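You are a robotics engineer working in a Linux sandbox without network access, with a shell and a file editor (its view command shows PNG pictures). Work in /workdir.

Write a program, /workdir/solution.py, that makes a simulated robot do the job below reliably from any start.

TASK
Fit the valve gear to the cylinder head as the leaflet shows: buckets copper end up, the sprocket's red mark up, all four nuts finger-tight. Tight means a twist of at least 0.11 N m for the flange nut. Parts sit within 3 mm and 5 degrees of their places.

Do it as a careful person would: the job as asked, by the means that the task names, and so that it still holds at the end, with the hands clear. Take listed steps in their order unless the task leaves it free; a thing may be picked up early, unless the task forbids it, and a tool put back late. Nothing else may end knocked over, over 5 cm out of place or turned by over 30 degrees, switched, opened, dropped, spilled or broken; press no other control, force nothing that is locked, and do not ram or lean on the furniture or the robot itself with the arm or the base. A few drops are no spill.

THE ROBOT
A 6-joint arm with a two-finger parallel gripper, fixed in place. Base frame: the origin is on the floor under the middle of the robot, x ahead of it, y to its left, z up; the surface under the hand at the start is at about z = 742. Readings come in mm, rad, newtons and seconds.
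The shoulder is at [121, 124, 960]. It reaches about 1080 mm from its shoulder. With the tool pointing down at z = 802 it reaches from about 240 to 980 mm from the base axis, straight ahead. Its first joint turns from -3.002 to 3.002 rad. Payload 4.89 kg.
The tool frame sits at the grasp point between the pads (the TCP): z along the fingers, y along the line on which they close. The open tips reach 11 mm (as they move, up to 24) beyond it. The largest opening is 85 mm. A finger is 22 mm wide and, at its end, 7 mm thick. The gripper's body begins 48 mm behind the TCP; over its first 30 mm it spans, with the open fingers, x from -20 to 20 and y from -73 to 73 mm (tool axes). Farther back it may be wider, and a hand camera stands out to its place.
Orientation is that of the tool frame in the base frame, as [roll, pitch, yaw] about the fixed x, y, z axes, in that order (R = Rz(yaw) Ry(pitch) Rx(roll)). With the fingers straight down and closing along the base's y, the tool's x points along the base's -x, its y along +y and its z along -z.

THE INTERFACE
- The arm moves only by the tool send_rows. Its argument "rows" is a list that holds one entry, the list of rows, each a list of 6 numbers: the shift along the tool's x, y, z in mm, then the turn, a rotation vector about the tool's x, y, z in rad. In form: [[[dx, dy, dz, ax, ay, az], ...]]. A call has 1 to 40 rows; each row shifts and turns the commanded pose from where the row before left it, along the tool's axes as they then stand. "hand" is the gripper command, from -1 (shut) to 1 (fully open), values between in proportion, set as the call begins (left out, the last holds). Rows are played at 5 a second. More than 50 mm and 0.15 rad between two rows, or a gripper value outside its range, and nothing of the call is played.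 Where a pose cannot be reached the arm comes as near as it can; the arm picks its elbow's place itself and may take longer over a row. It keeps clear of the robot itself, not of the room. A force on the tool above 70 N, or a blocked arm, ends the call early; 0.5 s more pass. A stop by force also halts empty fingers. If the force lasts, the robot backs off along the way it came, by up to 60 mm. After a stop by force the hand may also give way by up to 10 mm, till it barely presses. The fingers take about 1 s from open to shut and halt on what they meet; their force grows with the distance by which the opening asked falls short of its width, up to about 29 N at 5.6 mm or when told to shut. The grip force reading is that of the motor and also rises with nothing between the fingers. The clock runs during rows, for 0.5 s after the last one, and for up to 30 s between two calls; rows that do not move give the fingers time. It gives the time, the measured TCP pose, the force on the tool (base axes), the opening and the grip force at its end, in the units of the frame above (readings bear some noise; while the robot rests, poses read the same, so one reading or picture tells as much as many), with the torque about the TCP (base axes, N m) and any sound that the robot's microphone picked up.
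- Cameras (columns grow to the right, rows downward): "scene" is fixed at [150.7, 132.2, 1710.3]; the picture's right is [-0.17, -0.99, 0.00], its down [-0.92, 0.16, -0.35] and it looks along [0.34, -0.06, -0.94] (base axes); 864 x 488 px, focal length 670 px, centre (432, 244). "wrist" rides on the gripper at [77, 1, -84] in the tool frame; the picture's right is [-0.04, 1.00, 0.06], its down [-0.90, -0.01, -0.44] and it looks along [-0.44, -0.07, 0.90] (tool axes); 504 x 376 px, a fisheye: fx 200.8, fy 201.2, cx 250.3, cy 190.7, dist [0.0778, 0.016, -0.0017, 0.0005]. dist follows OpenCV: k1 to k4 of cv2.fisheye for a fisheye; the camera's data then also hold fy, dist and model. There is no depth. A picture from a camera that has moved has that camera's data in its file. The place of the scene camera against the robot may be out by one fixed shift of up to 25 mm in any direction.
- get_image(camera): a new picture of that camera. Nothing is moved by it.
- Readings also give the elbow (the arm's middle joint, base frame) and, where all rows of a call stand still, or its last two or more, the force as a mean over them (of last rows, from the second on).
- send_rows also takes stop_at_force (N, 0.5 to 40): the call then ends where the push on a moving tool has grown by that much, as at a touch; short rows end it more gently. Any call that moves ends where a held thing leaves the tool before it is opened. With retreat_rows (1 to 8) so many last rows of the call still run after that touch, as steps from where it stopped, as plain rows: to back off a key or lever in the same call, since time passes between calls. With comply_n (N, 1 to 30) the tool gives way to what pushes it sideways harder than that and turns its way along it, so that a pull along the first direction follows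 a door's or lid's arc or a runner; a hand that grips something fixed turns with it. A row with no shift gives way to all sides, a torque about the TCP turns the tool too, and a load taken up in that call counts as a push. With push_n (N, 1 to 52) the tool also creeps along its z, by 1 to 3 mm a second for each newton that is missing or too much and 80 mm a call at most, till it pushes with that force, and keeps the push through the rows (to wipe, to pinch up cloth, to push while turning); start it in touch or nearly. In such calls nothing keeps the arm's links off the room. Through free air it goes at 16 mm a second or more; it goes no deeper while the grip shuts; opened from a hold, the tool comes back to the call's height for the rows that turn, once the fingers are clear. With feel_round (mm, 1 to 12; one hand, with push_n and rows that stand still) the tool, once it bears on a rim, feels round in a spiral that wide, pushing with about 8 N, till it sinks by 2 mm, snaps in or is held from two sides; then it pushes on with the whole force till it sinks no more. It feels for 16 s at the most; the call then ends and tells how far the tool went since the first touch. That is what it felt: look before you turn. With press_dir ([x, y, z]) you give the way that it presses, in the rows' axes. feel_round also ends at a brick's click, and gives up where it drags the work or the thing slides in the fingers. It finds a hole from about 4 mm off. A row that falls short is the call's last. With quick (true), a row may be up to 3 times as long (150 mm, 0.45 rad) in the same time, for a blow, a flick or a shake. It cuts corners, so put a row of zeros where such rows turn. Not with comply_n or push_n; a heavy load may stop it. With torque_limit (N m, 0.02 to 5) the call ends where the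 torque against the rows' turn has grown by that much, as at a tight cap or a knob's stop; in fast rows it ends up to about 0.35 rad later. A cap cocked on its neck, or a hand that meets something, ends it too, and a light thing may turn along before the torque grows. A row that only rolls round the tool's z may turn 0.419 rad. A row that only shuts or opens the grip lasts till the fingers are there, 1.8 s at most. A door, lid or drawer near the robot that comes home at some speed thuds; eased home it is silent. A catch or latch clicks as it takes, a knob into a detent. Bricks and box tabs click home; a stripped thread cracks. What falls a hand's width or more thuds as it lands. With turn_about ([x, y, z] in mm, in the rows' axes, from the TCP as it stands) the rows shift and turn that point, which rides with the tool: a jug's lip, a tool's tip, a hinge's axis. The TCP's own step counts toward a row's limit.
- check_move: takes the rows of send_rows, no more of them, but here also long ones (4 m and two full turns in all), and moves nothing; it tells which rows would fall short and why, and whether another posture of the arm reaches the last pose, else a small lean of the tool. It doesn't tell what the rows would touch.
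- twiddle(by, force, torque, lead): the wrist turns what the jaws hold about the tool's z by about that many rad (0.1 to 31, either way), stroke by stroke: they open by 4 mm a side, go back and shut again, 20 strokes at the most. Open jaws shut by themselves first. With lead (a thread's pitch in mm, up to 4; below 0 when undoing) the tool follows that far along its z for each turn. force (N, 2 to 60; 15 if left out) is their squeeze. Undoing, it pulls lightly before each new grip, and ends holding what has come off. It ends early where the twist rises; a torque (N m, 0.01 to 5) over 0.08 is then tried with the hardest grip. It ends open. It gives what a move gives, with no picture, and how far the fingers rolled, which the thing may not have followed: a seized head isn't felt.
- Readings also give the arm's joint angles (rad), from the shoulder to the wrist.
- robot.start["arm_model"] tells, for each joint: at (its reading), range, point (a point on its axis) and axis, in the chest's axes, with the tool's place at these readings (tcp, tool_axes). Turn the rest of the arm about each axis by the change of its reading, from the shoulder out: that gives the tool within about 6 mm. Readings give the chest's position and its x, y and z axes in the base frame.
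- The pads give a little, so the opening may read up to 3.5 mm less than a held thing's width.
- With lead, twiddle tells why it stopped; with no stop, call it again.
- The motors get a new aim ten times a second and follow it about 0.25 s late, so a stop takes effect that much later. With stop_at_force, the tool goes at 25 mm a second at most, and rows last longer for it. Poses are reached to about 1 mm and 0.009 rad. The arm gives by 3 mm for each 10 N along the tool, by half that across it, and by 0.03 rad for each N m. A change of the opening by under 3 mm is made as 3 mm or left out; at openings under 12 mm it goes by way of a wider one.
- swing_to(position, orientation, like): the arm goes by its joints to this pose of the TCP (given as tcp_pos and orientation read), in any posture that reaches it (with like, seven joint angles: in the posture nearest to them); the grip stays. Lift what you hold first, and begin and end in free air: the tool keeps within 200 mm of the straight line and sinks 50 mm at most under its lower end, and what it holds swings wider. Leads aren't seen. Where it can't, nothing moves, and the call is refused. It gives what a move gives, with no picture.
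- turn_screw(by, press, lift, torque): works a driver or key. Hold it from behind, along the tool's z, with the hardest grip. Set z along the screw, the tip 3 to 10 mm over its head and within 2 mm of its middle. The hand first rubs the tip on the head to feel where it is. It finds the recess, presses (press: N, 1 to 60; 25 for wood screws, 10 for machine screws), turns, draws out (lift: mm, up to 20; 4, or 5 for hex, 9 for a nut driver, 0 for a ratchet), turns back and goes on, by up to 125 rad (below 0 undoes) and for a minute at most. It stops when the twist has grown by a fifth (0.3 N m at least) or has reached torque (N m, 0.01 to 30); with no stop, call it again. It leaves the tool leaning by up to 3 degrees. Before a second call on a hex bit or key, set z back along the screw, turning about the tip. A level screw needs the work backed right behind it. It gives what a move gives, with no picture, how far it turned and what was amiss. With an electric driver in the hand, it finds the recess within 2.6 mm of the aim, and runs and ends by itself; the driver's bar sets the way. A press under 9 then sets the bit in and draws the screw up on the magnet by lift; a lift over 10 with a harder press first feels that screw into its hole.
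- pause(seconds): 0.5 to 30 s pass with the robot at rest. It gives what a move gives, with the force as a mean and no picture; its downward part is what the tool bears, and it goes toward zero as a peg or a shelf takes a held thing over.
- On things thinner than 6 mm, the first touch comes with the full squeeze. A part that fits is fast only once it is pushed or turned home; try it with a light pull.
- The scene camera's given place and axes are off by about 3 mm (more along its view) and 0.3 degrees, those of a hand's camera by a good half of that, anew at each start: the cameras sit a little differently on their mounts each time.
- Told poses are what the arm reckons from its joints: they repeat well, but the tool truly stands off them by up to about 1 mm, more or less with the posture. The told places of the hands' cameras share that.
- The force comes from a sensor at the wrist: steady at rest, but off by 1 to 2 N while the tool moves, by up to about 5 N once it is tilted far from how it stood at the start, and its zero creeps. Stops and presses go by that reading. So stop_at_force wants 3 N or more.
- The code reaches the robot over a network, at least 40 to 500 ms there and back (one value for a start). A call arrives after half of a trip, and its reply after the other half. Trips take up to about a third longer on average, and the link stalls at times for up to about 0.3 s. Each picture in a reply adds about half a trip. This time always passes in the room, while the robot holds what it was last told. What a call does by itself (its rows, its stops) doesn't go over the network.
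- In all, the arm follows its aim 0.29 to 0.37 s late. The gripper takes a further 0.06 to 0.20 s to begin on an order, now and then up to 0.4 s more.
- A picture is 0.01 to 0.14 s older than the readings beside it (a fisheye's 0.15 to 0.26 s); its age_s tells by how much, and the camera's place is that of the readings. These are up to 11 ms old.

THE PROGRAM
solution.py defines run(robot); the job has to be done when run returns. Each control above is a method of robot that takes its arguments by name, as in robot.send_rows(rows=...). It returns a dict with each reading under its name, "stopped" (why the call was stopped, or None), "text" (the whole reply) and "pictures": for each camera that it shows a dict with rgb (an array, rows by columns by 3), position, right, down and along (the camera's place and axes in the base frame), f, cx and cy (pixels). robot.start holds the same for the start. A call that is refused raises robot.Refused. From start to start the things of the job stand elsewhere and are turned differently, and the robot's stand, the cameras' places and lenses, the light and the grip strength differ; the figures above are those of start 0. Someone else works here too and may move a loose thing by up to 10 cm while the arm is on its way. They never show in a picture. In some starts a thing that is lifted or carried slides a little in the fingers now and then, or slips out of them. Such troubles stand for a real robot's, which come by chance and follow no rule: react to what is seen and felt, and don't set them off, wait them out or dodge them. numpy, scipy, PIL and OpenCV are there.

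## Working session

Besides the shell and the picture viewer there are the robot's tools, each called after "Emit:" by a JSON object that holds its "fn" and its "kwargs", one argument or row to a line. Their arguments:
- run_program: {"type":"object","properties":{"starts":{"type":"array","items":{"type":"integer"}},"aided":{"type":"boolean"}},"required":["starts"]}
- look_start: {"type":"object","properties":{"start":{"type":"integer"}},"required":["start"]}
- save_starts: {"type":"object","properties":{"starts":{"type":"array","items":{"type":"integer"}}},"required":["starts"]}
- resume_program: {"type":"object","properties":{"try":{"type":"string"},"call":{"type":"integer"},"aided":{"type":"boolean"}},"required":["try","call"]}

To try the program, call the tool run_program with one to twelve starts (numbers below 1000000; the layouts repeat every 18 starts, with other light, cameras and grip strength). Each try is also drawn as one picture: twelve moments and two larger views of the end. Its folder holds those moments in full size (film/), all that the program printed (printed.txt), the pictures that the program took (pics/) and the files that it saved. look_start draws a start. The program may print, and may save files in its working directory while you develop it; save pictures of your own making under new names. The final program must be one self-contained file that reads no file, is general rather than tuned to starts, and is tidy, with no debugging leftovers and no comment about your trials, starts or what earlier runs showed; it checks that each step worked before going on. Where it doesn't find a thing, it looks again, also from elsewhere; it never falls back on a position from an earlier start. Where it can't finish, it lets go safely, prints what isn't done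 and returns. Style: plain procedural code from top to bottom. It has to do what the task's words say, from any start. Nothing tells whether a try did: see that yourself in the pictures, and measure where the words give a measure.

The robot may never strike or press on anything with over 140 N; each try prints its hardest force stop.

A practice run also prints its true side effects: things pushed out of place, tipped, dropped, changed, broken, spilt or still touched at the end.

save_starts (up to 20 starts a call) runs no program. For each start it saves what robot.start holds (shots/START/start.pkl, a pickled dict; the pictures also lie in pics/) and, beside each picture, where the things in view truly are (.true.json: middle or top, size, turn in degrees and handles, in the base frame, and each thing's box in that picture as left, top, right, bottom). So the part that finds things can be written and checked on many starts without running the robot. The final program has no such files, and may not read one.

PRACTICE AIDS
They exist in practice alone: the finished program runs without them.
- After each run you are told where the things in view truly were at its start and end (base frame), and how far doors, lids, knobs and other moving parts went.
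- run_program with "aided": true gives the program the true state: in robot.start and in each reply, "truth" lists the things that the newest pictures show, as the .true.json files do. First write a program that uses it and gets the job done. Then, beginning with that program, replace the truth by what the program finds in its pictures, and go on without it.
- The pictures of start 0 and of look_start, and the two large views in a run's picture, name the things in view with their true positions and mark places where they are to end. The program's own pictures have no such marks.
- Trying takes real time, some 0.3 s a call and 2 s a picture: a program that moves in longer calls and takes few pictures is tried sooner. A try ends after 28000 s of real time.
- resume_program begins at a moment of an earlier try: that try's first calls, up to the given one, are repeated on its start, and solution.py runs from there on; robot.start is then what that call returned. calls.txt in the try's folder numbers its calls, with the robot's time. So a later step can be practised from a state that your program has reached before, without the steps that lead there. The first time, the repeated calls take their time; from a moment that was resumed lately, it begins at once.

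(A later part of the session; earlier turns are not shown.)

View /workdir/v/wrists.png

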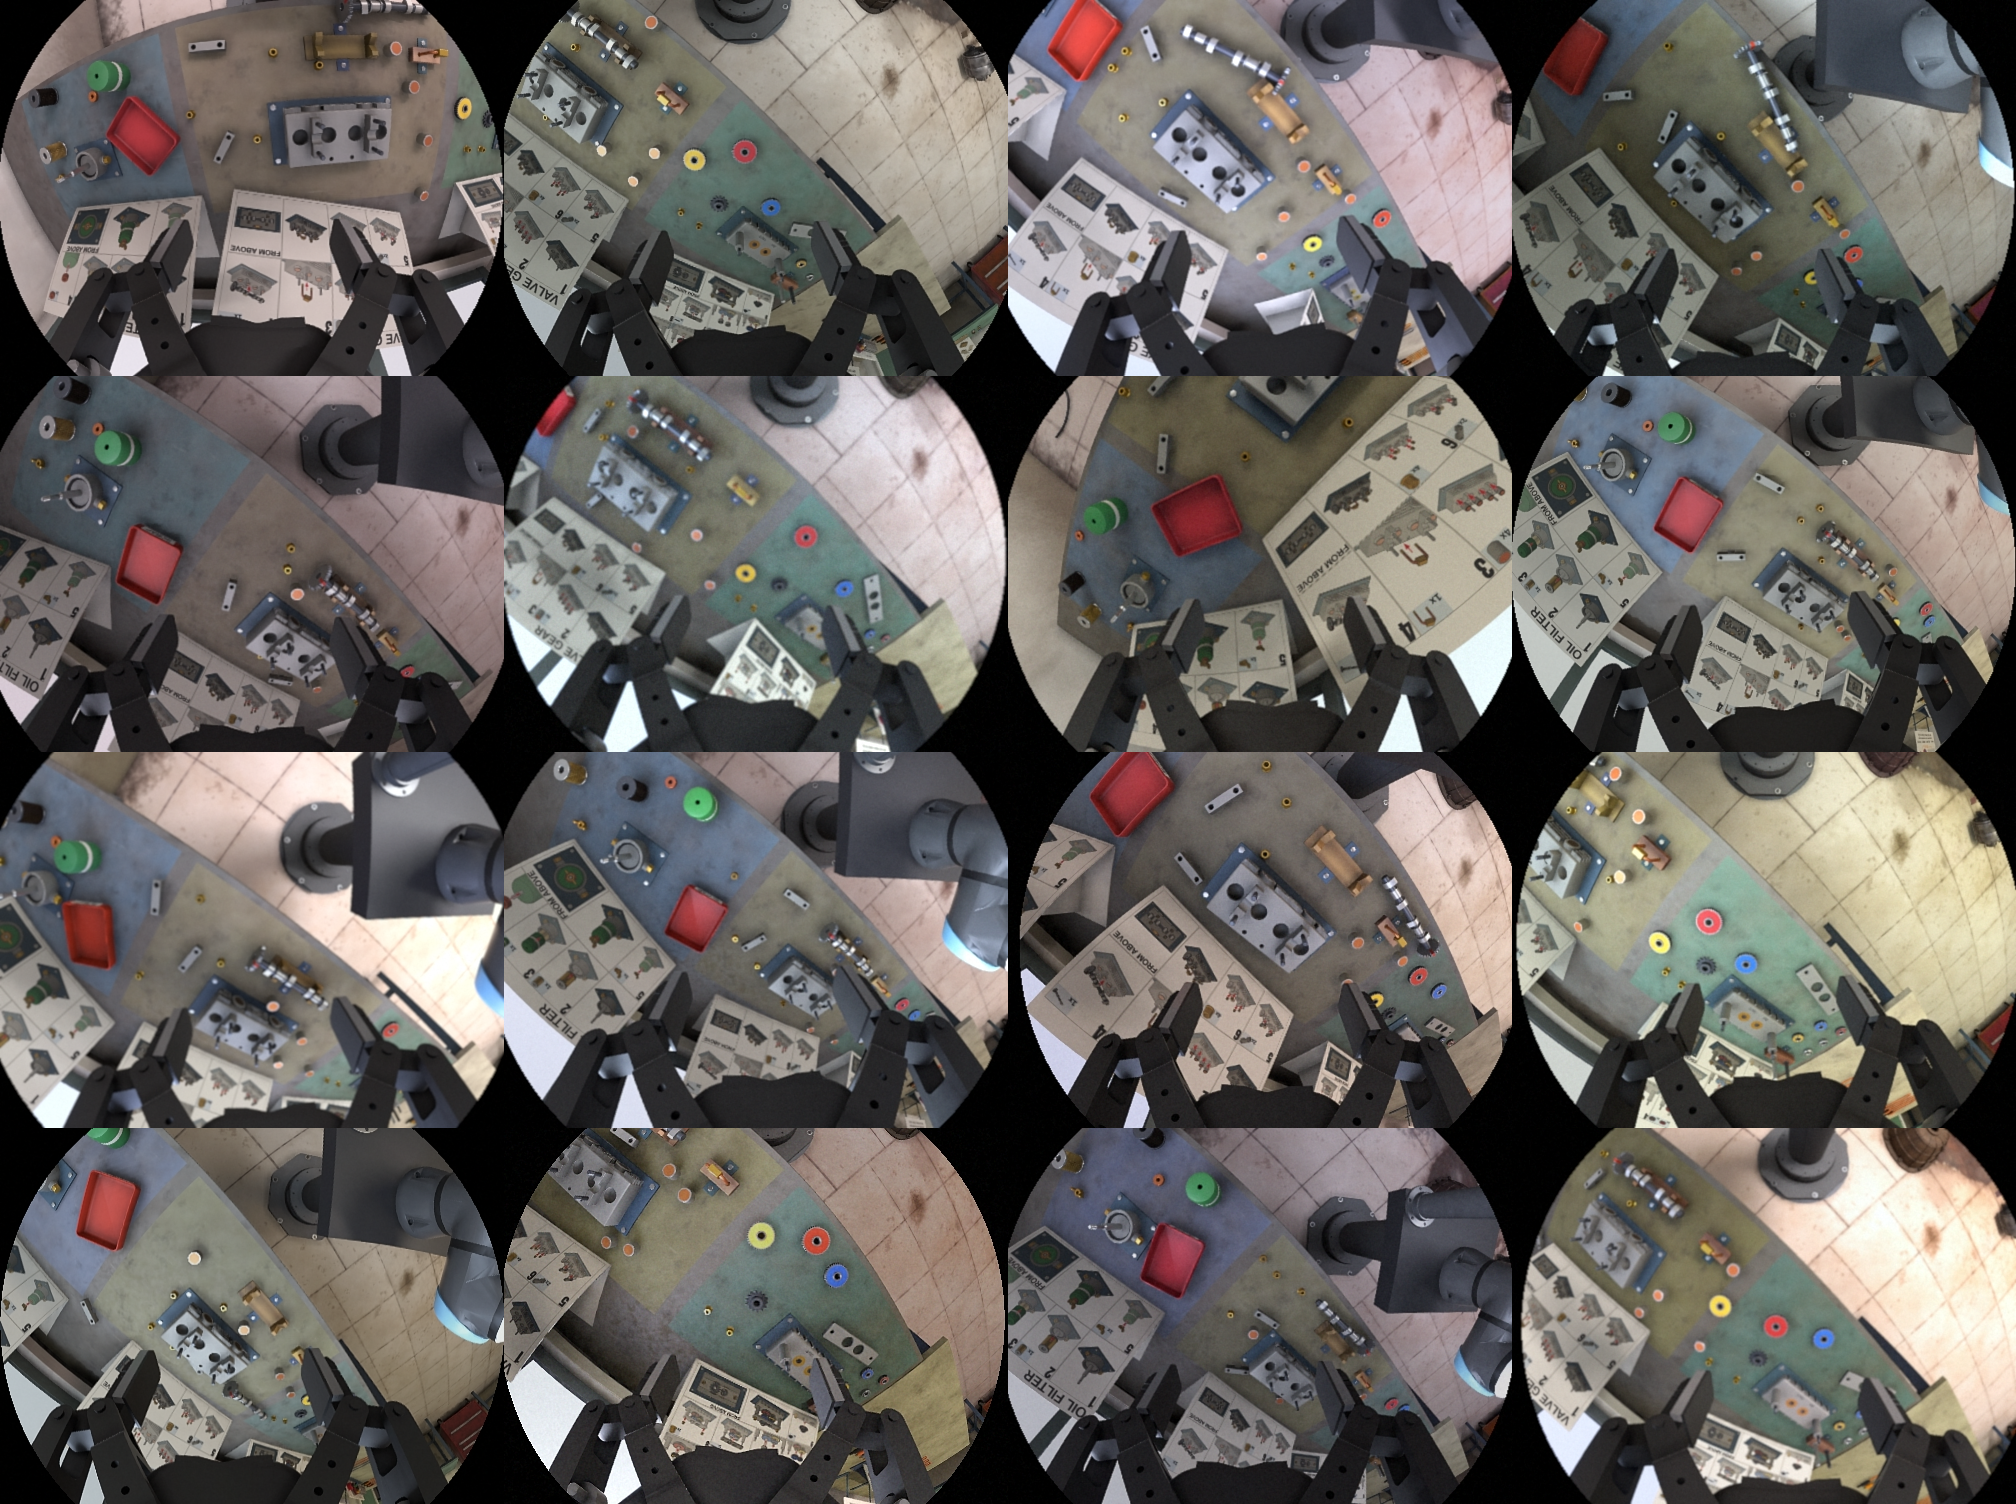

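```bash
cd /workdir; mkdir -p dev; cat > dev/x_base.py <<'EOF'
import pickle, time
import numpy as np, cv2
from scipy.spatial.transform import Rotation as Ro
S = {}
LOG = []
def down(yaw):
    # tool pointing down, camera on the side opposite to 'yaw'
    return Ro.from_euler('z', yaw).as_matrix() @ np.diag([-1., 1., -1.])
def pose(r):
    return np.array(r['tcp_pos'], float), Ro.from_euler('xyz', r['orientation']).as_matrix()
def rows_to(p0, R0, p1, R1, step=45., turn=0.14):
    rv = Ro.from_matrix(R0.T @ R1).as_rotvec()
    n = max(1, int(np.ceil(max(np.linalg.norm(p1 - p0) / step, np.linalg.norm(rv) / turn))))
    rows = []
    for k in range(n):
        Rk = R0 @ Ro.from_rotvec(rv * k / n).as_matrix()
        rows.append([float(v) for v in np.r_[Rk.T @ (p1 - p0) / n, rv / n]])
    return rows
def go(robot, p, R, step=45., still=0, **kw):
    p0, R0 = pose(S['r'])
    rows = rows_to(p0, R0, np.array(p, float), R, step) + [[0.] * 6] * still
    for i in range(0, len(rows), 40):
        r = robot.send_rows(rows=[rows[i:i + 40]], **kw)
        S['r'] = r
        if r['stopped']: break
    q, Q = pose(r)
    print('go', np.round(p, 1), 'err', np.round(q - p, 2), np.round(Ro.from_matrix(R.T @ Q).as_rotvec(), 4), 't', r['t'], 'F', r['ft_force'], 'gap', r['finger_gap'], r['stopped'], list(r['pictures']))
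    return r
def snap(robot, tag, cam='wrist'):
    r = robot.get_image(camera=cam)
    LOG.append((tag, r))
    return r
def dump():
    pickle.dump(LOG, open('log.pkl', 'wb'))
def unproject_pin(c, uv, z):
    d = c['along'] + c['right'] * (uv[0] - c['cx']) / c['f'] + c['down'] * (uv[1] - c['cy']) / c['f']
    return c['position'] + d * (z - c['position'][2]) / d[2]
EOF
cat > dev/x1.py <<'EOF'
def run(robot):
    S['r'] = robot.start
    print([t['name'] for t in robot.start['truth']] if isinstance(robot.start['truth'], list) else robot.start['truth'])
    c = unproject_pin(robot.start['pictures']['scene'], (426, 236), 790)
    print(c)
    yaw = np.radians(6)
    r = go(robot, [c[0], c[1], 1000], down(yaw))
    print(r['text']); print(r.keys())
    LOG.append(('move', r))
    r = snap(robot, 'a')
    print(r['text']); print(r.keys())
    r = snap(robot, 'a')
    print(r['text'])
    r = robot.send_rows(rows=[[[0]*6]]); print(r['text'])
    for dy in (0, 1.57, -1.57):
        for back in (40, 0, -40):
            R = down(yaw + dy)
            go(robot, np.array([c[0], c[1], 870]) - R[:, 0] * back, R)
            snap(robot, 'head')
    for p in ([337, 257, 840], [290, 168, 830], [342, -166, 790], [360, -50, 780], [509, 284, 800]):
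        for dy in (0, 1.57):
            R = down(yaw + dy)
            go(robot, [p[0], p[1], 900], R)
            go(robot, p, R)
            snap(robot, 'part')
        go(robot, [p[0], p[1], 900], R)
    dump()
EOF
cat dev/x_base.py dev/x1.py > solution.py
```

```text
(no output)
```

Emit:
{"fn": "run_program", "kwargs": {
  "starts": [0],
  "aided": true
}}

```text
start 0: the program ran to its end; ended at 85 s after 57 calls; force stops 0; side effects: none; picture: runs/003_start0/film.png
truly, at the start (base frame, mm): tappet bucket middle [509.0, 284.0, 755.0], turned -87.0 degrees; tappet bucket middle [339.0, 176.0, 755.0], turned 149.0 degrees; tappet bucket middle [642.0, 319.0, 755.0], turned 133.0 degrees; tappet bucket middle [405.0, 224.0, 755.0], turned -165.0 degrees; camshaft middle [260.0, 168.0, 761.0], turned -79.0 degrees; bearing cap middle [342.0, -166.0, 751.0], turned 178.0 degrees; bearing cap middle [533.0, -149.0, 751.0], turned -120.0 degrees; oil pipe middle [337.0, 257.0, 775.0], turned -84.0 degrees; flange nut middle [464.0, -211.0, 749.0], turned -178.0 degrees; flange nut middle [382.0, 32.0, 749.0], turned 95.0 degrees; flange nut middle [519.0, -83.0, 749.0], turned 90.0 degrees; flange nut middle [360.0, -50.0, 749.0], turned 104.0 degrees; valve gear leaflet middle [758.0, 54.0, 875.0], turned -100.0 degrees; scrap tray middle [497.0, -323.0, 757.0], turned -48.0 degrees; filter cover middle [366.0, -365.0, 777.0], turned -105.0 degrees
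truly, at the end (base frame, mm): tappet bucket middle [509.0, 284.0, 755.0], turned -87.0 degrees; tappet bucket middle [339.0, 176.0, 755.0], turned 149.0 degrees; tappet bucket middle [642.0, 319.0, 755.0], turned 133.0 degrees; tappet bucket middle [405.0, 224.0, 755.0], turned -165.0 degrees; camshaft middle [260.0, 168.0, 761.0], turned -79.0 degrees; bearing cap middle [342.0, -166.0, 751.0], turned 178.0 degrees; bearing cap middle [533.0, -149.0, 751.0], turned -120.0 degrees; oil pipe middle [337.0, 257.0, 775.0], turned -84.0 degrees; flange nut middle [464.0, -211.0, 749.0], turned -178.0 degrees; flange nut middle [382.0, 32.0, 749.0], turned 95.0 degrees; flange nut middle [519.0, -83.0, 749.0], turned 90.0 degrees; large yellow gear middle [428.0, 395.0, 749.0], turned -53.0 degrees; pillar nut middle [523.0, 446.0, 749.0], turned -48.0 degrees; pillar nut middle [519.0, 506.0, 749.0], turned -61.0 degrees; chain sprocket middle [439.0, 507.0, 749.0], turned -59.0 degrees; large red gear middle [313.0, 448.0, 749.0], turned -143.0 degrees
21] t 29.6 F [0.4, -0.5, 0.2] gap 85.1 None []
go [337 257 900] err [0.2 0.  0.4] [ 0.0016  0.002  -0.0009] t 33.4 F [-0.2, -0.1, 0.0] gap 85.1 None []
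go [337 257 840] err [-0.4 -0.4  0.4] [0.0016 0.002  0.0011] t 34.7 F [0.2, 0.8, 0.6] gap 85.1 None []
go [337 257 900] err [ 0.7  0.2 -0.1] [-0.0036 -0.002   0.0011] t 36.5 F [0.8, 0.3, 0.0] gap 85.1 None []
go [290 168 900] err [-0.1 -0.1 -0.8] [-0.0036 -0.005  -0.0029] t 39.9 F [-0.3, 0.4, 0.0] gap 85.1 None []
go [290 168 830] err [ 0.1 -0.4  0.6] [0.0036 0.005  0.0031] t 41.2 F [-0.5, 0.3, 0.3] gap 85.1 None []
go [290 168 900] err [ 0.  -0.3 -0.4] [ 0.0056  0.002  -0.0029] t 45.0 F [-0.1, 1.2, -0.5] gap 85.1 None []
go [290 168 830] err [-0.4  0.1  0.9] [-0.0036 -0.002  -0.0029] t 46.3 F [0.5, 0.1, 0.3] gap 85.1 None []
go [290 168 900] err [ 0.   0.  -0.3] [-0.0016 -0.002   0.0061] t 48.1 F [-0.2, 0.3, 0.1] gap 85.1 None []
go [ 342 -166  900] err [ 0.5 -0.3 -0.2] [ 0.0006 -0.003  -0.0019] t 51.5 F [0.5, 0.7, 0.7] gap 85.1 None []
go [ 342 -166  790] err [-0.3  1.   0.6] [-0.0016  0.     -0.0019] t 53.1 F [0.4, 0.1, 1.0] gap 85.1 None []
go [ 342 -166  900] err [ 0.  -0.7  0. ] [-0.0004  0.007   0.0011] t 56.9 F [-0.5, 0.9, 0.2] gap 85.1 None []
go [ 342 -166  790] err [0.  1.4 0.1] [-0.0036 -0.005   0.0031] t 58.4 F [0.2, 0.7, 0.8] gap 85.1 None []
go [ 342 -166  900] err [-0.1  0.  -0.6] [0.0016 0.     0.0031] t 60.4 F [0.1, 0.7, 0.0] gap 85.1 None []
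go [360 -50 900] err [-0.3 -0.4 -0.2] [ 0.0006 -0.     -0.0039] t 63.8 F [-0.6, 0.1, -0.4] gap 85.1 None []
go [360 -50 780] err [-0.4 -0.8  1.1] [ 0.0016  0.002  -0.0059] t 65.3 F [-0.1, 0.6, 1.3] gap 85.1 None []
go [360 -50 900] err [-0.4  0.2 -1. ] [ 0.0036 -0.004   0.0041] t 69.1 F [-0.1, 1.2, -0.4] gap 85.1 None []
go [360 -50 780] err [-0.3  0.   0.2] [-0.0016  0.003  -0.0029] t 70.6 F [-0.5, 1.0, 0.2] gap 85.1 None []
go [360 -50 900] err [0.4 0.4 0. ] [ 0.0016  0.005  -0.0029] t 72.6 F [0.0, 0.3, 0.3] gap 85.1 None []
go [509 284 900] err [ 0.9 -1.3  0.7] [-0.0036  0.004   0.0051] t 76.0 F [-0.1, 0.3, 1.0] gap 85.1 None []
go [509 284 800] err [ 0.3 -0.2  0. ] [-0.0036 -0.002   0.0031] t 77.5 F [-0.5, 1.2, 0.2] gap 85.1 None []
go [509 284 900] err [ 0.5 -0.4 -1.2] [ 0.0036  0.005  -0.0029] t 81.3 F [-0.4, 1.1, 0.6] gap 85.1 None []
go [509 284 800] err [-0.3  0.4  1. ] [-0.0036  0.003  -0.0019] t 82.8 F [0.7, 1.0, 0.2] gap 85.1 None []
go [509 284 900] err [-0.1 -0.2 -0.4] [ 0.0016 -0.007  -0.0029] t 84.8 F [0.1, 0.5, -0.4] gap 85.1 None []
```

```bash
cd /workdir; ls runs/003_start0 runs/003_start0/pics | head -30; head -90 runs/003_start0/printed.txt | cut -c1-200; head -12 runs/003_start0/calls.txt | cut -c1-250; python3 -c "
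import pickle,cv2,numpy as np
L=pickle.load(open('runs/003_start0/log.pkl','rb'))
ims=[r['pictures']['wrist']['rgb'][:,:,::-1] for t,r in L if t=='head']
cv2.imwrite('v/a.png',np.vstack([np.hstack(ims[3*r:3*r+3]) for r in range(3)]))
ims=[r['pictures']['wrist']['rgb'][:,:,::-1] for t,r in L if t=='part']
ims=[cv2.resize(i[20:290,100:400],None,fx=1.5,fy=1.5,interpolation=cv2.INTER_CUBIC) for i in ims]
ims+=ims[:2]
cv2.imwrite('v/b.png',np.vstack([np.hstack(ims[4*r:4*r+4]) for r in range(3)]))
"
```

```text
runs/003_start0:
calls.txt
film
film.png
log.pkl
pics
printed.txt
solution.py

runs/003_start0/pics:
000_scene.json
000_scene.png
000_wrist.json
000_wrist.png
002_wrist.json
002_wrist.png
003_wrist.json
003_wrist.png
007_wrist.json
007_wrist.png
009_wrist.json
009_wrist.png
011_wrist.json
011_wrist.png
014_wrist.json
014_wrist.png
016_wrist.json
016_wrist.png
018_wrist.json
018_wrist.png
['tappet bucket', 'tappet bucket', 'tappet bucket', 'tappet bucket', 'camshaft', 'bearing cap', 'bearing cap', 'oil pipe', 'flange nut', 'flange nut', 'flange nut', 'flange nut', 'valve gear leaflet',
[500.9456588   80.55028451 790.        ]
go [ 500.9   80.6 1000. ] err [-0.95  0.15 -0.6 ] [0.0036 0.003  0.0021] t 1.6 F [0.3, 0.1, 0.3] gap 85.1 None []
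t: 1.6
tcp_pos: [500.0, 80.7, 999.4]
orientation: [-3.138, -0.003, -3.039]
ft_force: [0.3, 0.1, 0.3]
moment: [0.01, 0.03, 0.0]
finger_gap: 85.1
gripper_force: 0.1
joint angles: [-0.12, -0.089, 0.0, 2.03, 1.937, 1.574, -0.223]
elbow: [23.0, 11.9, 1383.0]
joints allow a turn about the tool's z of: [3.142, -2.793]
chest position: [-0.0, 0.0, 959.8]
chest axes: [[1.0, 0.0001, 0.0], [-0.0001, 1.0, 0.0], [0.0, 0.0, 1.0]]
dict_keys(['stopped', 'text', 't', 'tcp_pos', 'orientation', 'ft_force', 'moment', 'finger_gap', 'gripper_force', 'joint angles', 'elbow', "joints allow a turn about the tool's z of", 'chest position'
taken
dict_keys(['stopped', 'text', 'taken', 'truth', 'pictures'])
taken
t: 3.6
tcp_pos: [500.5, 80.4, 999.7]
orientation: [-3.141, -0.004, -3.038]
ft_force: [0.3, 1.0, 0.0]
mean force: [0.17, 0.75, -0.32]
moment: [-0.13, 0.04, 0.0]
finger_gap: 85.1
gripper_force: 0.0
joint angles: [-0.122, -0.089, 0.0, 2.028, 1.937, 1.573, -0.225]
elbow: [23.9, 12.1, 1383.1]
joints allow a turn about the tool's z of: [3.142, -2.793]
chest position: [-0.0, 0.0, 959.8]
chest axes: [[1.0, 0.0, 0.0], [0.0, 1.0, 0.0], [0.0, 0.0, 1.0]]
go [540.7  84.7 870. ] err [ 0.97 -0.03  0.7 ] [-0.0036  0.     -0.0039] t 5.3 F [-0.3, 0.9, 0.4] gap 85.1 None []
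go [500.9  80.6 870. ] err [0.45 0.45 0.  ] [-0.0016 -0.003  -0.0019] t 6.9 F [0.5, 0.3, 0.1] gap 85.1 None []
go [461.2  76.4 870. ] err [-0.06  0.03 -0.6 ] [0.0066 0.     0.0071] t 8.5 F [0.2, 1.0, 0.1] gap 85.1 None []
go [496.8 120.3 870. ] err [-0.3  -0.03  0.1 ] [-0.0036 -0.005  -0.0029] t 12.3 F [-0.1, 0.8, 0.1] gap 85.1 None []
go [500.9  80.6 870. ] err [-0.35  0.15  0.4 ] [ 0.0036  0.002  -0.0029] t 13.8 F [0.1, 1.0, 0.0] gap 85.1 None []
go [505.1  40.8 870. ] err [-0.2   0.23  0.5 ] [-0.0036 -0.002  -0.0009] t 15.4 F [0.2, 1.7, 0.6] gap 85.1 None []
go [505.2  40.8 870. ] err [-0.16 -0.07  0.7 ] [ 0.0036 -0.007   0.0003] t 21.3 F [0.6, 1.0, -0.1] gap 85.1 None []
go [500.9  80.6 870. ] err [ 0.65  0.25 -0.4 ] [-0.0066 -0.002  -0.0007] t 22.9 F [0.3, 0.4, 0.2] gap 85.1 None []
go [496.7 120.3 870. ] err [-0.43 -0.13  0.9 ] [ 0.0016 -0.     -0.0007] t 24.5 F [0.4, -0.1, 0.5] gap 85.1 None []
go [337 257 900] err [-0.1  0.6 -0.2] [-0.0016 -0.005   0.0001] t 28.2 F [0.1, 1.0, 1.0] gap 85.1 None []
go [337 257 840] err [ 0.2 -0.1  0.3] [-0.0056  0.005   0.0021] t 29.6 F [0.4, -0.5, 0.2] gap 85.1 None []
go [337 257 900] err [0.2 0.  0.4] [ 0.0016  0.002  -0.0009] t 33.4 F [-0.2, -0.1, 0.0] gap 85.1 None []
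go [337 257 840] err [-0.4 -0.4  0.4] [0.0016 0.002  0.0011] t 34.7 F [0.2, 0.8, 0.6] gap 85.1 None []
go [337 257 900] err [ 0.7  0.2 -0.1] [-0.0036 -0.002   0.0011] t 36.5 F [0.8, 0.3, 0.0] gap 85.1 None []
go [290 168 900] err [-0.1 -0.1 -0.8] [-0.0036 -0.005  -0.0029] t 39.9 F [-0.3, 0.4, 0.0] gap 85.1 None []
go [290 168 830] err [ 0.1 -0.4  0.6] [0.0036 0.005  0.0031] t 41.2 F [-0.5, 0.3, 0.3] gap 85.1 None []
go [290 168 900] err [ 0.  -0.3 -0.4] [ 0.0056  0.002  -0.0029] t 45.0 F [-0.1, 1.2, -0.5] gap 85.1 None []
go [290 168 830] err [-0.4  0.1  0.9] [-0.0036 -0.002  -0.0029] t 46.3 F [0.5, 0.1, 0.3] gap 85.1 None []
go [290 168 900] err [ 0.   0.  -0.3] [-0.0016 -0.002   0.0061] t 48.1 F [-0.2, 0.3, 0.1] gap 85.1 None []
go [ 342 -166  900] err [ 0.5 -0.3 -0.2] [ 0.0006 -0.003  -0.0019] t 51.5 F [0.5, 0.7, 0.7] gap 85.1 None []
go [ 342 -166  790] err [-0.3  1.   0.6] [-0.0016  0.     -0.0019] t 53.1 F [0.4, 0.1, 1.0] gap 85.1 None []
go [ 342 -166  900] err [ 0.  -0.7  0. ] [-0.0004  0.007   0.0011] t 56.9 F [-0.5, 0.9, 0.2] gap 85.1 None []
go [ 342 -166  790] err [0.  1.4 0.1] [-0.0036 -0.005   0.0031] t 58.4 F [0.2, 0.7, 0.8] gap 85.1 None []
go [ 342 -166  900] err [-0.1  0.  -0.6] [0.0016 0.     0.0031] t 60.4 F [0.1, 0.7, 0.0] gap 85.1 None []
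go [360 -50 900] err [-0.3 -0.4 -0.2] [ 0.0006 -0.     -0.0039] t 63.8 F [-0.6, 0.1, -0.4] gap 85.1 None []
go [360 -50 780] err [-0.4 -0.8  1.1] [ 0.0016  0.002  -0.0059] t 65.3 F [-0.1, 0.6, 1.3] gap 85.1 None []
go [360 -50 900] err [-0.4  0.2 -1. ] [ 0.0036 -0.004   0.0041] t 69.1 F [-0.1, 1.2, -0.4] gap 85.1 None []
go [360 -50 780] err [-0.3  0.   0.2] [-0.0016  0.003  -0.0029] t 70.6 F [-0.5, 1.0, 0.2] gap 85.1 None []
go [360 -50 900] err [0.4 0.4 0. ] [ 0.0016  0.005  -0.0029] t 72.6 F [0.0, 0.3, 0.3] gap 85.1 None []
go [509 284 900] err [ 0.9 -1.3  0.7] [-0.0036  0.004   0.0051] t 76.0 F [-0.1, 0.3, 1.0] gap 85.1 None []
go [509 284 800] err [ 0.3 -0.2  0. ] [-0.0036 -0.002   0.0031] t 77.5 F [-0.5, 1.2, 0.2] gap 85.1 None []
go [509 284 900] err [ 0.5 -0.4 -1.2] [ 0.0036  0.005  -0.0029] t 81.3 F [-0.4, 1.1, 0.6] gap 85.1 None []
go [509 284 800] err [-0.3  0.4  1. ] [-0.0036  0.003  -0.0019] t 82.8 F [0.7, 1.0, 0.2] gap 85.1 None []
go [509 284 900] err [-0.1 -0.2 -0.4] [ 0.0016 -0.007  -0.0029] t 84.8 F [0.1, 0.5, -0.4] gap 85.1 None []
1 1.6 s send_rows
2 1.9 s get_image
3 2.3 s get_image
4 3.6 s send_rows
5 5.3 s send_rows
6 5.6 s get_image
7 6.9 s send_rows
8 7.2 s get_image
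9 8.5 s send_rows
10 8.8 s get_image
11 12.3 s send_rows
12 12.5 s get_image
```

View /workdir/v/a.png

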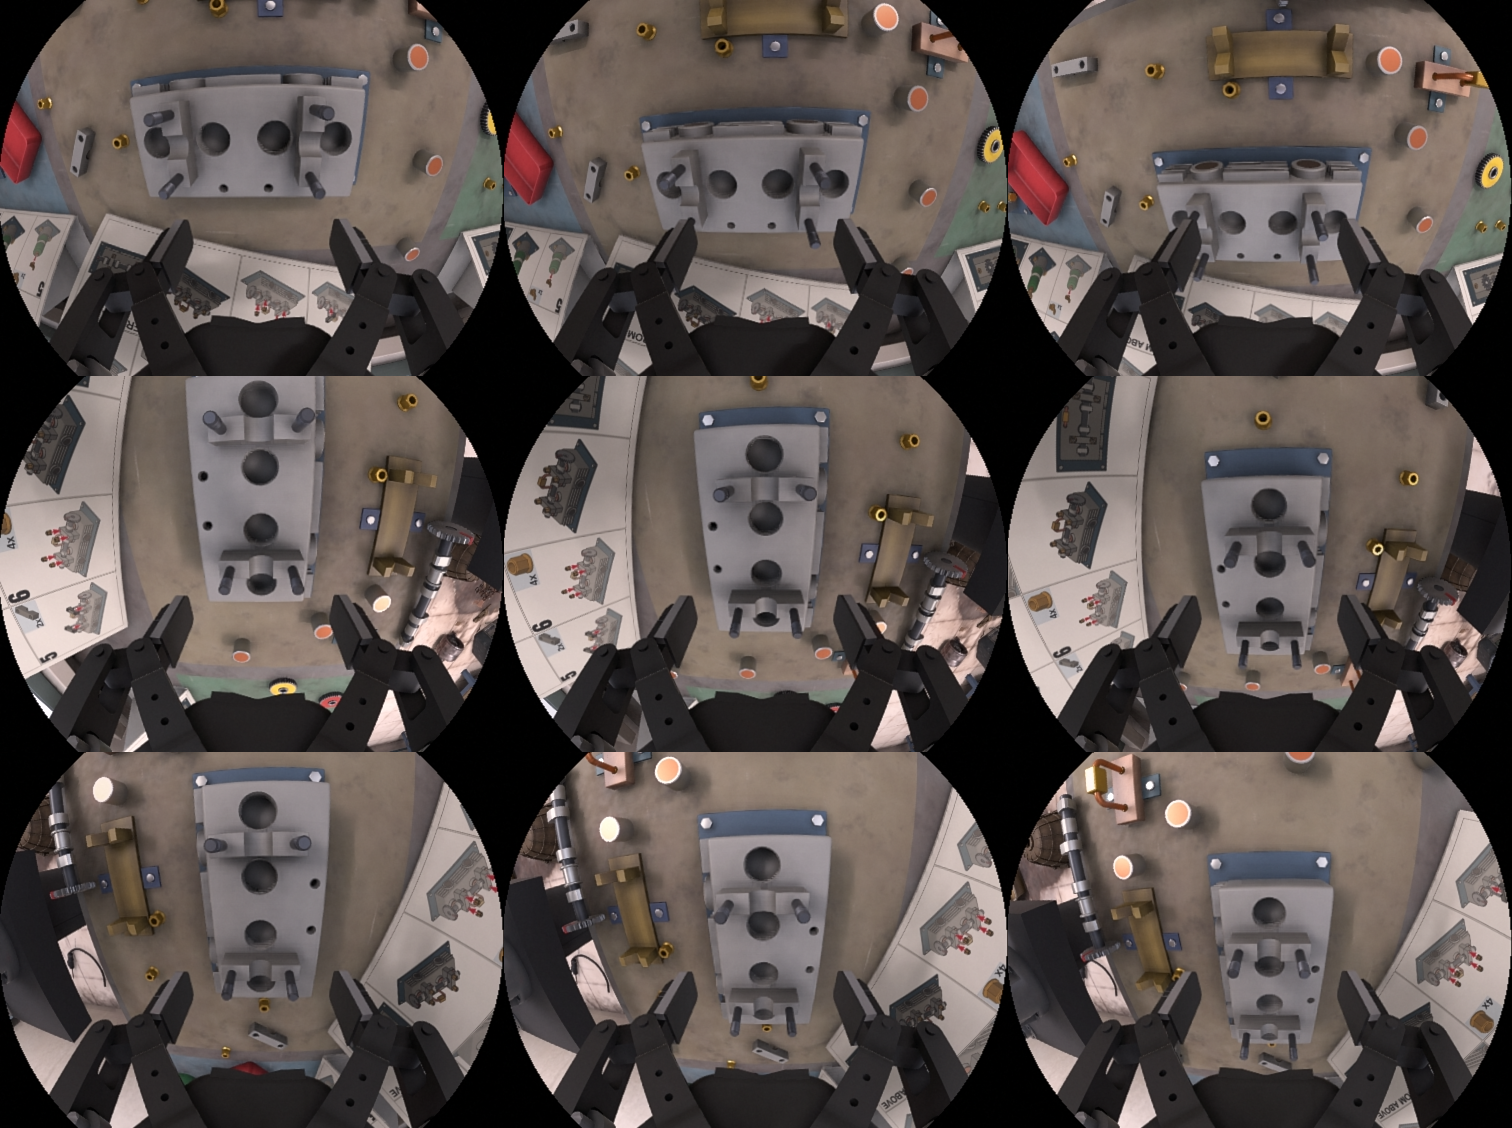

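View /workdir/v/b.png

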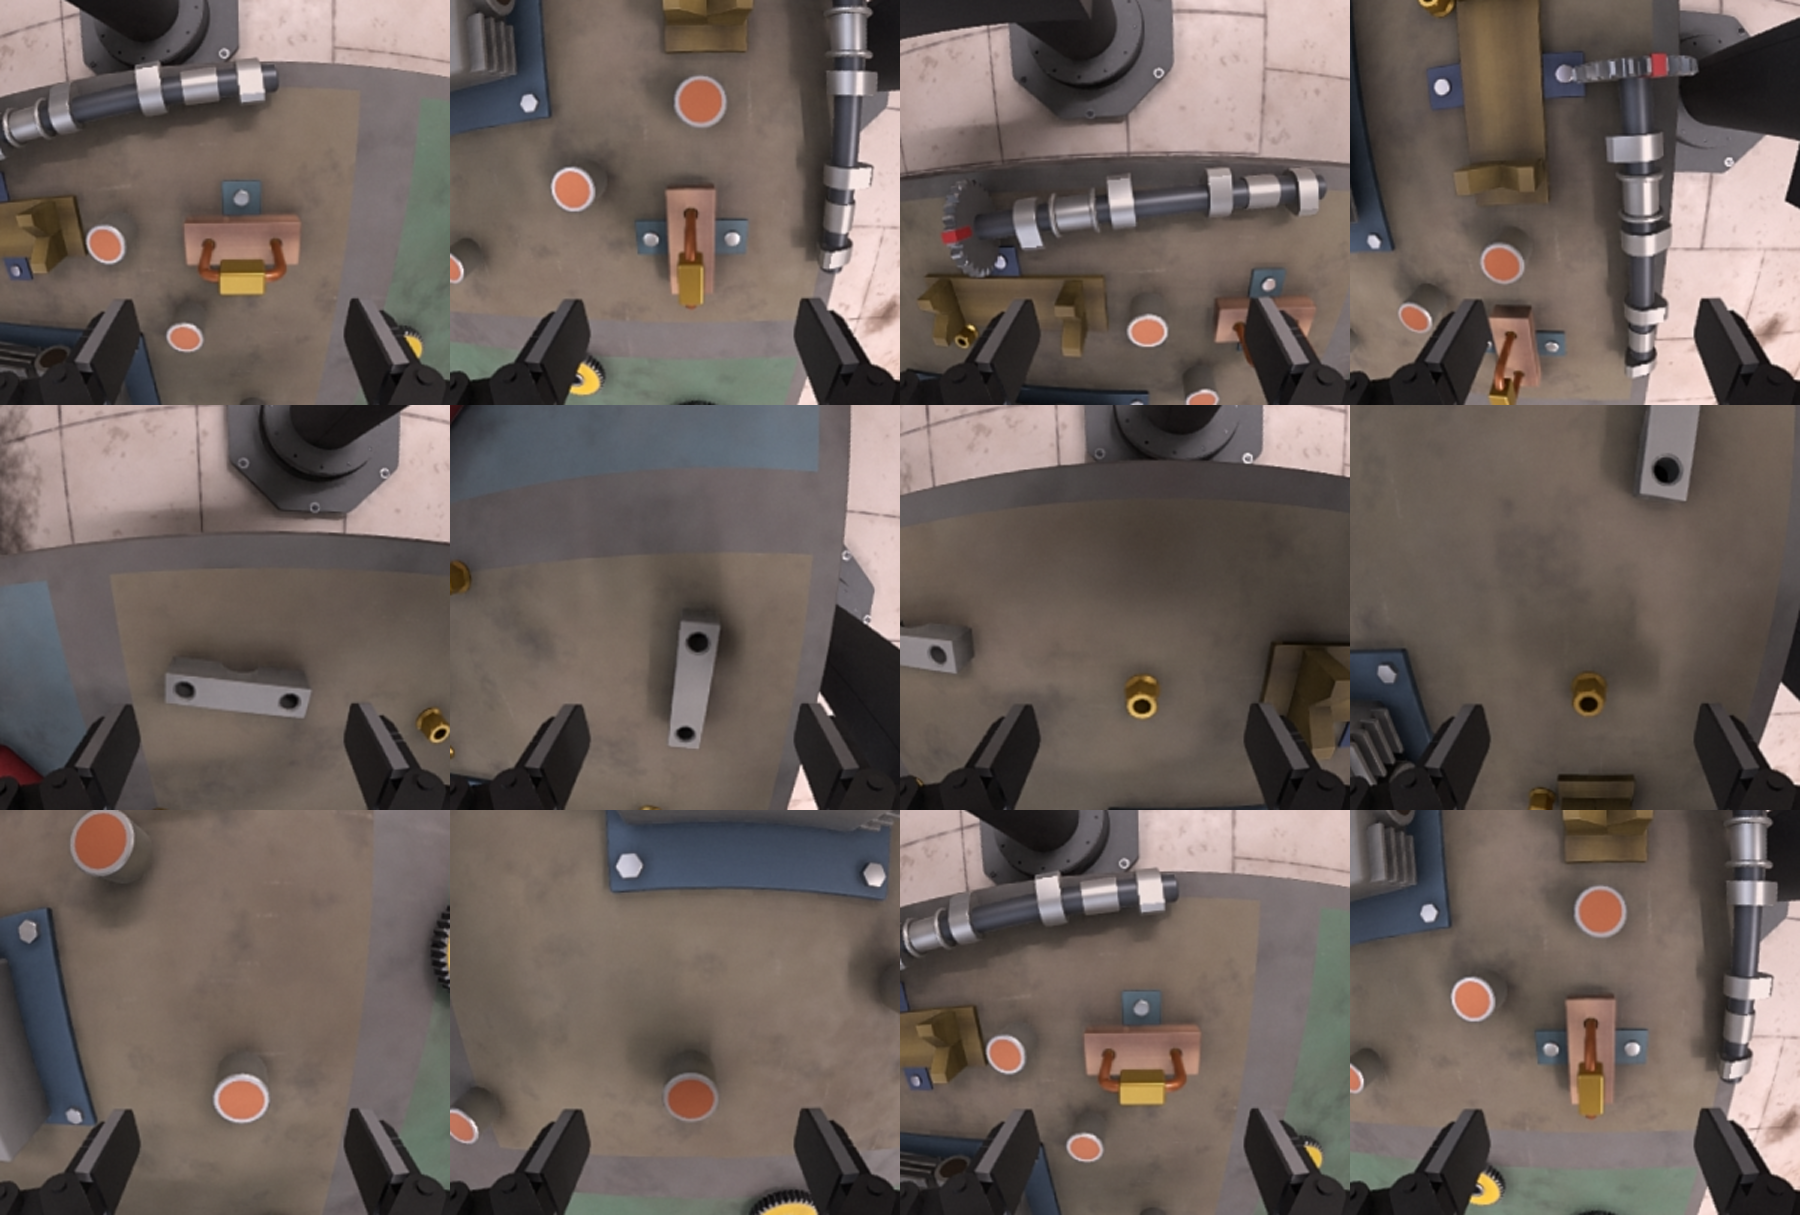

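```bash
cd /workdir; cat > dev/g.py <<'EOF'
import pickle, cv2, numpy as np, json, glob
from scipy.spatial.transform import Rotation as Ro
from scipy.optimize import least_squares
np.set_printoptions(precision=2, suppress=True, linewidth=170)
def axes(c): return np.array([c['right'], c['down'], c['along']], float)
def project(c, P):
    q = (np.asarray(P, float) - c['position']) @ axes(c).T
    if 'dist' not in c:
        return np.stack([c['cx'] + c['f'] * q[..., 0] / q[..., 2], c['cy'] + c['f'] * q[..., 1] / q[..., 2]], -1)
    r = np.hypot(q[..., 0], q[..., 1]) + 1e-9
    t = np.arctan2(r, q[..., 2]); k = c['dist']; t2 = t * t
    d = t * (1 + t2 * (k[0] + t2 * (k[1] + t2 * (k[2] + t2 * k[3])))) / r
    return np.stack([c['cx'] + c['f'] * q[..., 0] * d, c['cy'] + c['fy'] * q[..., 1] * d], -1)
def ray(c, uv):
    uv = np.asarray(uv, float)
    x = (uv[..., 0] - c['cx']) / c['f']; y = (uv[..., 1] - c['cy']) / c.get('fy', c['f'])
    if 'dist' not in c:
        d = np.stack([x, y, np.ones_like(x)], -1)
    else:
        r = np.hypot(x, y) + 1e-12; t = r.copy(); k = c['dist']
        for _ in range(20):
            t2 = t * t; t = r / (1 + t2 * (k[0] + t2 * (k[1] + t2 * (k[2] + t2 * k[3]))))
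        d = np.stack([x / r * np.sin(t), y / r * np.sin(t), np.cos(t)], -1)
    d = d @ axes(c)
    return d / np.linalg.norm(d, axis=-1, keepdims=True)
def onz(c, uv, z):
    d = ray(c, uv); return c['position'] + d * ((z - c['position'][2]) / d[..., 2])[..., None]
def tri(cs, uvs):
    A = np.zeros((3, 3)); b = np.zeros(3)
    for c, uv in zip(cs, uvs):
        d = ray(c, uv); M = np.eye(3) - np.outer(d, d); A += M; b += M @ c['position']
    P = np.linalg.solve(A, b)
    return P, max(np.linalg.norm(project(c, P) - uv) for c, uv in zip(cs, uvs))
def plane(c, o, ex, ey, w, h, s):
    u = np.arange(-w, w + 1e-6, s); v = np.arange(h, -h - 1e-6, -s)
    P = np.asarray(o, float) + u[None, :, None] * np.asarray(ex, float) + v[:, None, None] * np.asarray(ey, float)
    m = project(c, P).astype(np.float32)
    return cv2.remap(np.ascontiguousarray(c['rgb'][:, :, ::-1]), m[..., 0], m[..., 1], cv2.INTER_CUBIC)
def top(c, o, yaw, w, h, s):
    return plane(c, o, [np.cos(yaw), np.sin(yaw), 0], [-np.sin(yaw), np.cos(yaw), 0], w, h, s)
def grid(im, w, h, s, d=10):
    im = im.copy()
    for x in range(-int(w // d) * d, int(w) + 1, d):
        for y in range(-int(h // d) * d, int(h) + 1, d):
            cv2.circle(im, (int(round((x + w) / s)), int(round((h - y) / s))), 2 if x * y == 0 else 1, (0, 255, 0), -1)
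    return im
def sheet(ims, n, path):
    H = max(i.shape[0] for i in ims); W = max(i.shape[1] for i in ims)
    ims = [np.pad(i, ((0, H - i.shape[0]), (0, W - i.shape[1]), (0, 0))) for i in ims]
    while len(ims) % n: ims.append(np.zeros_like(ims[0]))
    cv2.imwrite(path, np.vstack([np.hstack(ims[i:i + n]) for i in range(0, len(ims), n)]))
EOF
cat > dev/t1.py <<'EOF'
from g import *
L=pickle.load(open('runs/003_start0/log.pkl','rb'))
C=[r['pictures']['wrist'] for t,r in L if t=='head']
def T(*pts):
    cs=[C[int(y//376)*3+int(x//504)] for x,y in pts]; uv=[(x%504,y%376) for x,y in pts]
    return tri(cs,uv)
a=T((223.5,187.5),(731,225),(1240.5,256),(203,476),(712.5,526),(1221,568.5),(310.5,930),(809.5,969.5),(1312,1000))
b=T((268,187.5),(772,225),(1277,256),(207.5,525.5),(717.5,568.5),(1225,604),(314.5,883.5),(1315.5,969))
print(a,b,np.linalg.norm(a[0]-b[0]))
print('stud',T((153,119),(307,415),(810,494),(1309,560),(228,1010)))
print('stud',T((328,112),(298,590),(798,633),(215,845),(720,918)))
print('bolt',T((363,79),(863,120),(1364,158),(201,780),(706,823),(1216,863)))
print('bolt',T((646,126),(1159,161),(821,416),(1324,458)))
d=a[0]-b[0]; yaw=np.arctan2(d[1],d[0]); print(np.degrees(yaw))
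o=(a[0]+b[0])/2-34*np.array([-np.sin(yaw),np.cos(yaw),0]); print(o)
sheet([grid(top(C[i],o,yaw,120,65,.25),120,65,.25) for i in (0,1,3,4,6,7)],2,'v/a.png')
EOF
PYTHONPATH=dev python3 dev/t1.py
```

```text
Traceback (most recent call last):
  File "/workdir/dev/t1.py", line 1, in <module>
    from g import *
  File "/workdir/dev/g.py", line 1, in <module>
    import pickle, cv2, numpy as np, json, glob
ModuleNotFoundError: No module named 'cv2'
```

View /workdir/v/a.png

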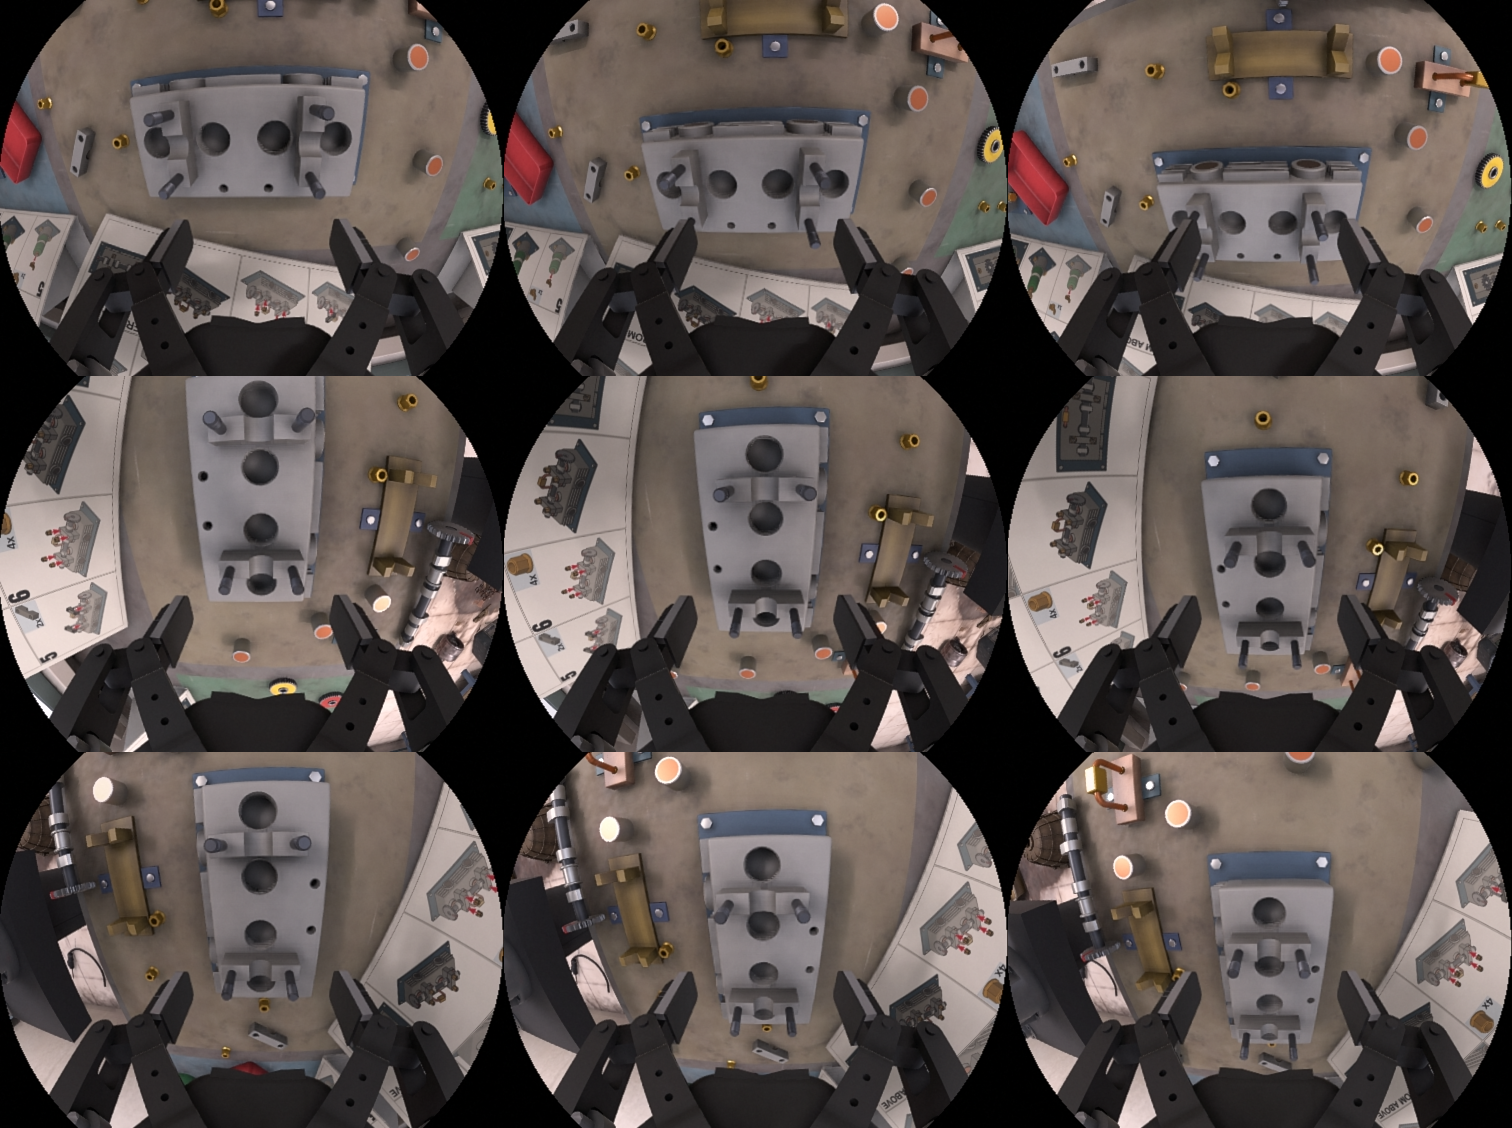

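```bash
cd /workdir; python3 dev/t1.py
```

```text
(array([548.85,  49.51, 788.1 ]), np.float64(2.7998072588388787)) (array([545.27,  90.82, 787.66]), np.float64(3.360804430024358)) 41.4683443219097
stud (array([482.29,  11.75, 845.38]), np.float64(10.11844232138824))
stud (array([470.88, 116.4 , 837.7 ]), np.float64(3.7994625515948486))
bolt (array([435.05, 179.82, 745.1 ]), np.float64(2.7845265709674094))
bolt (array([458.7 , -57.78, 744.67]), np.float64(1.0428396781909448))
-85.0411380982045
[513.19  67.23 787.88]
```

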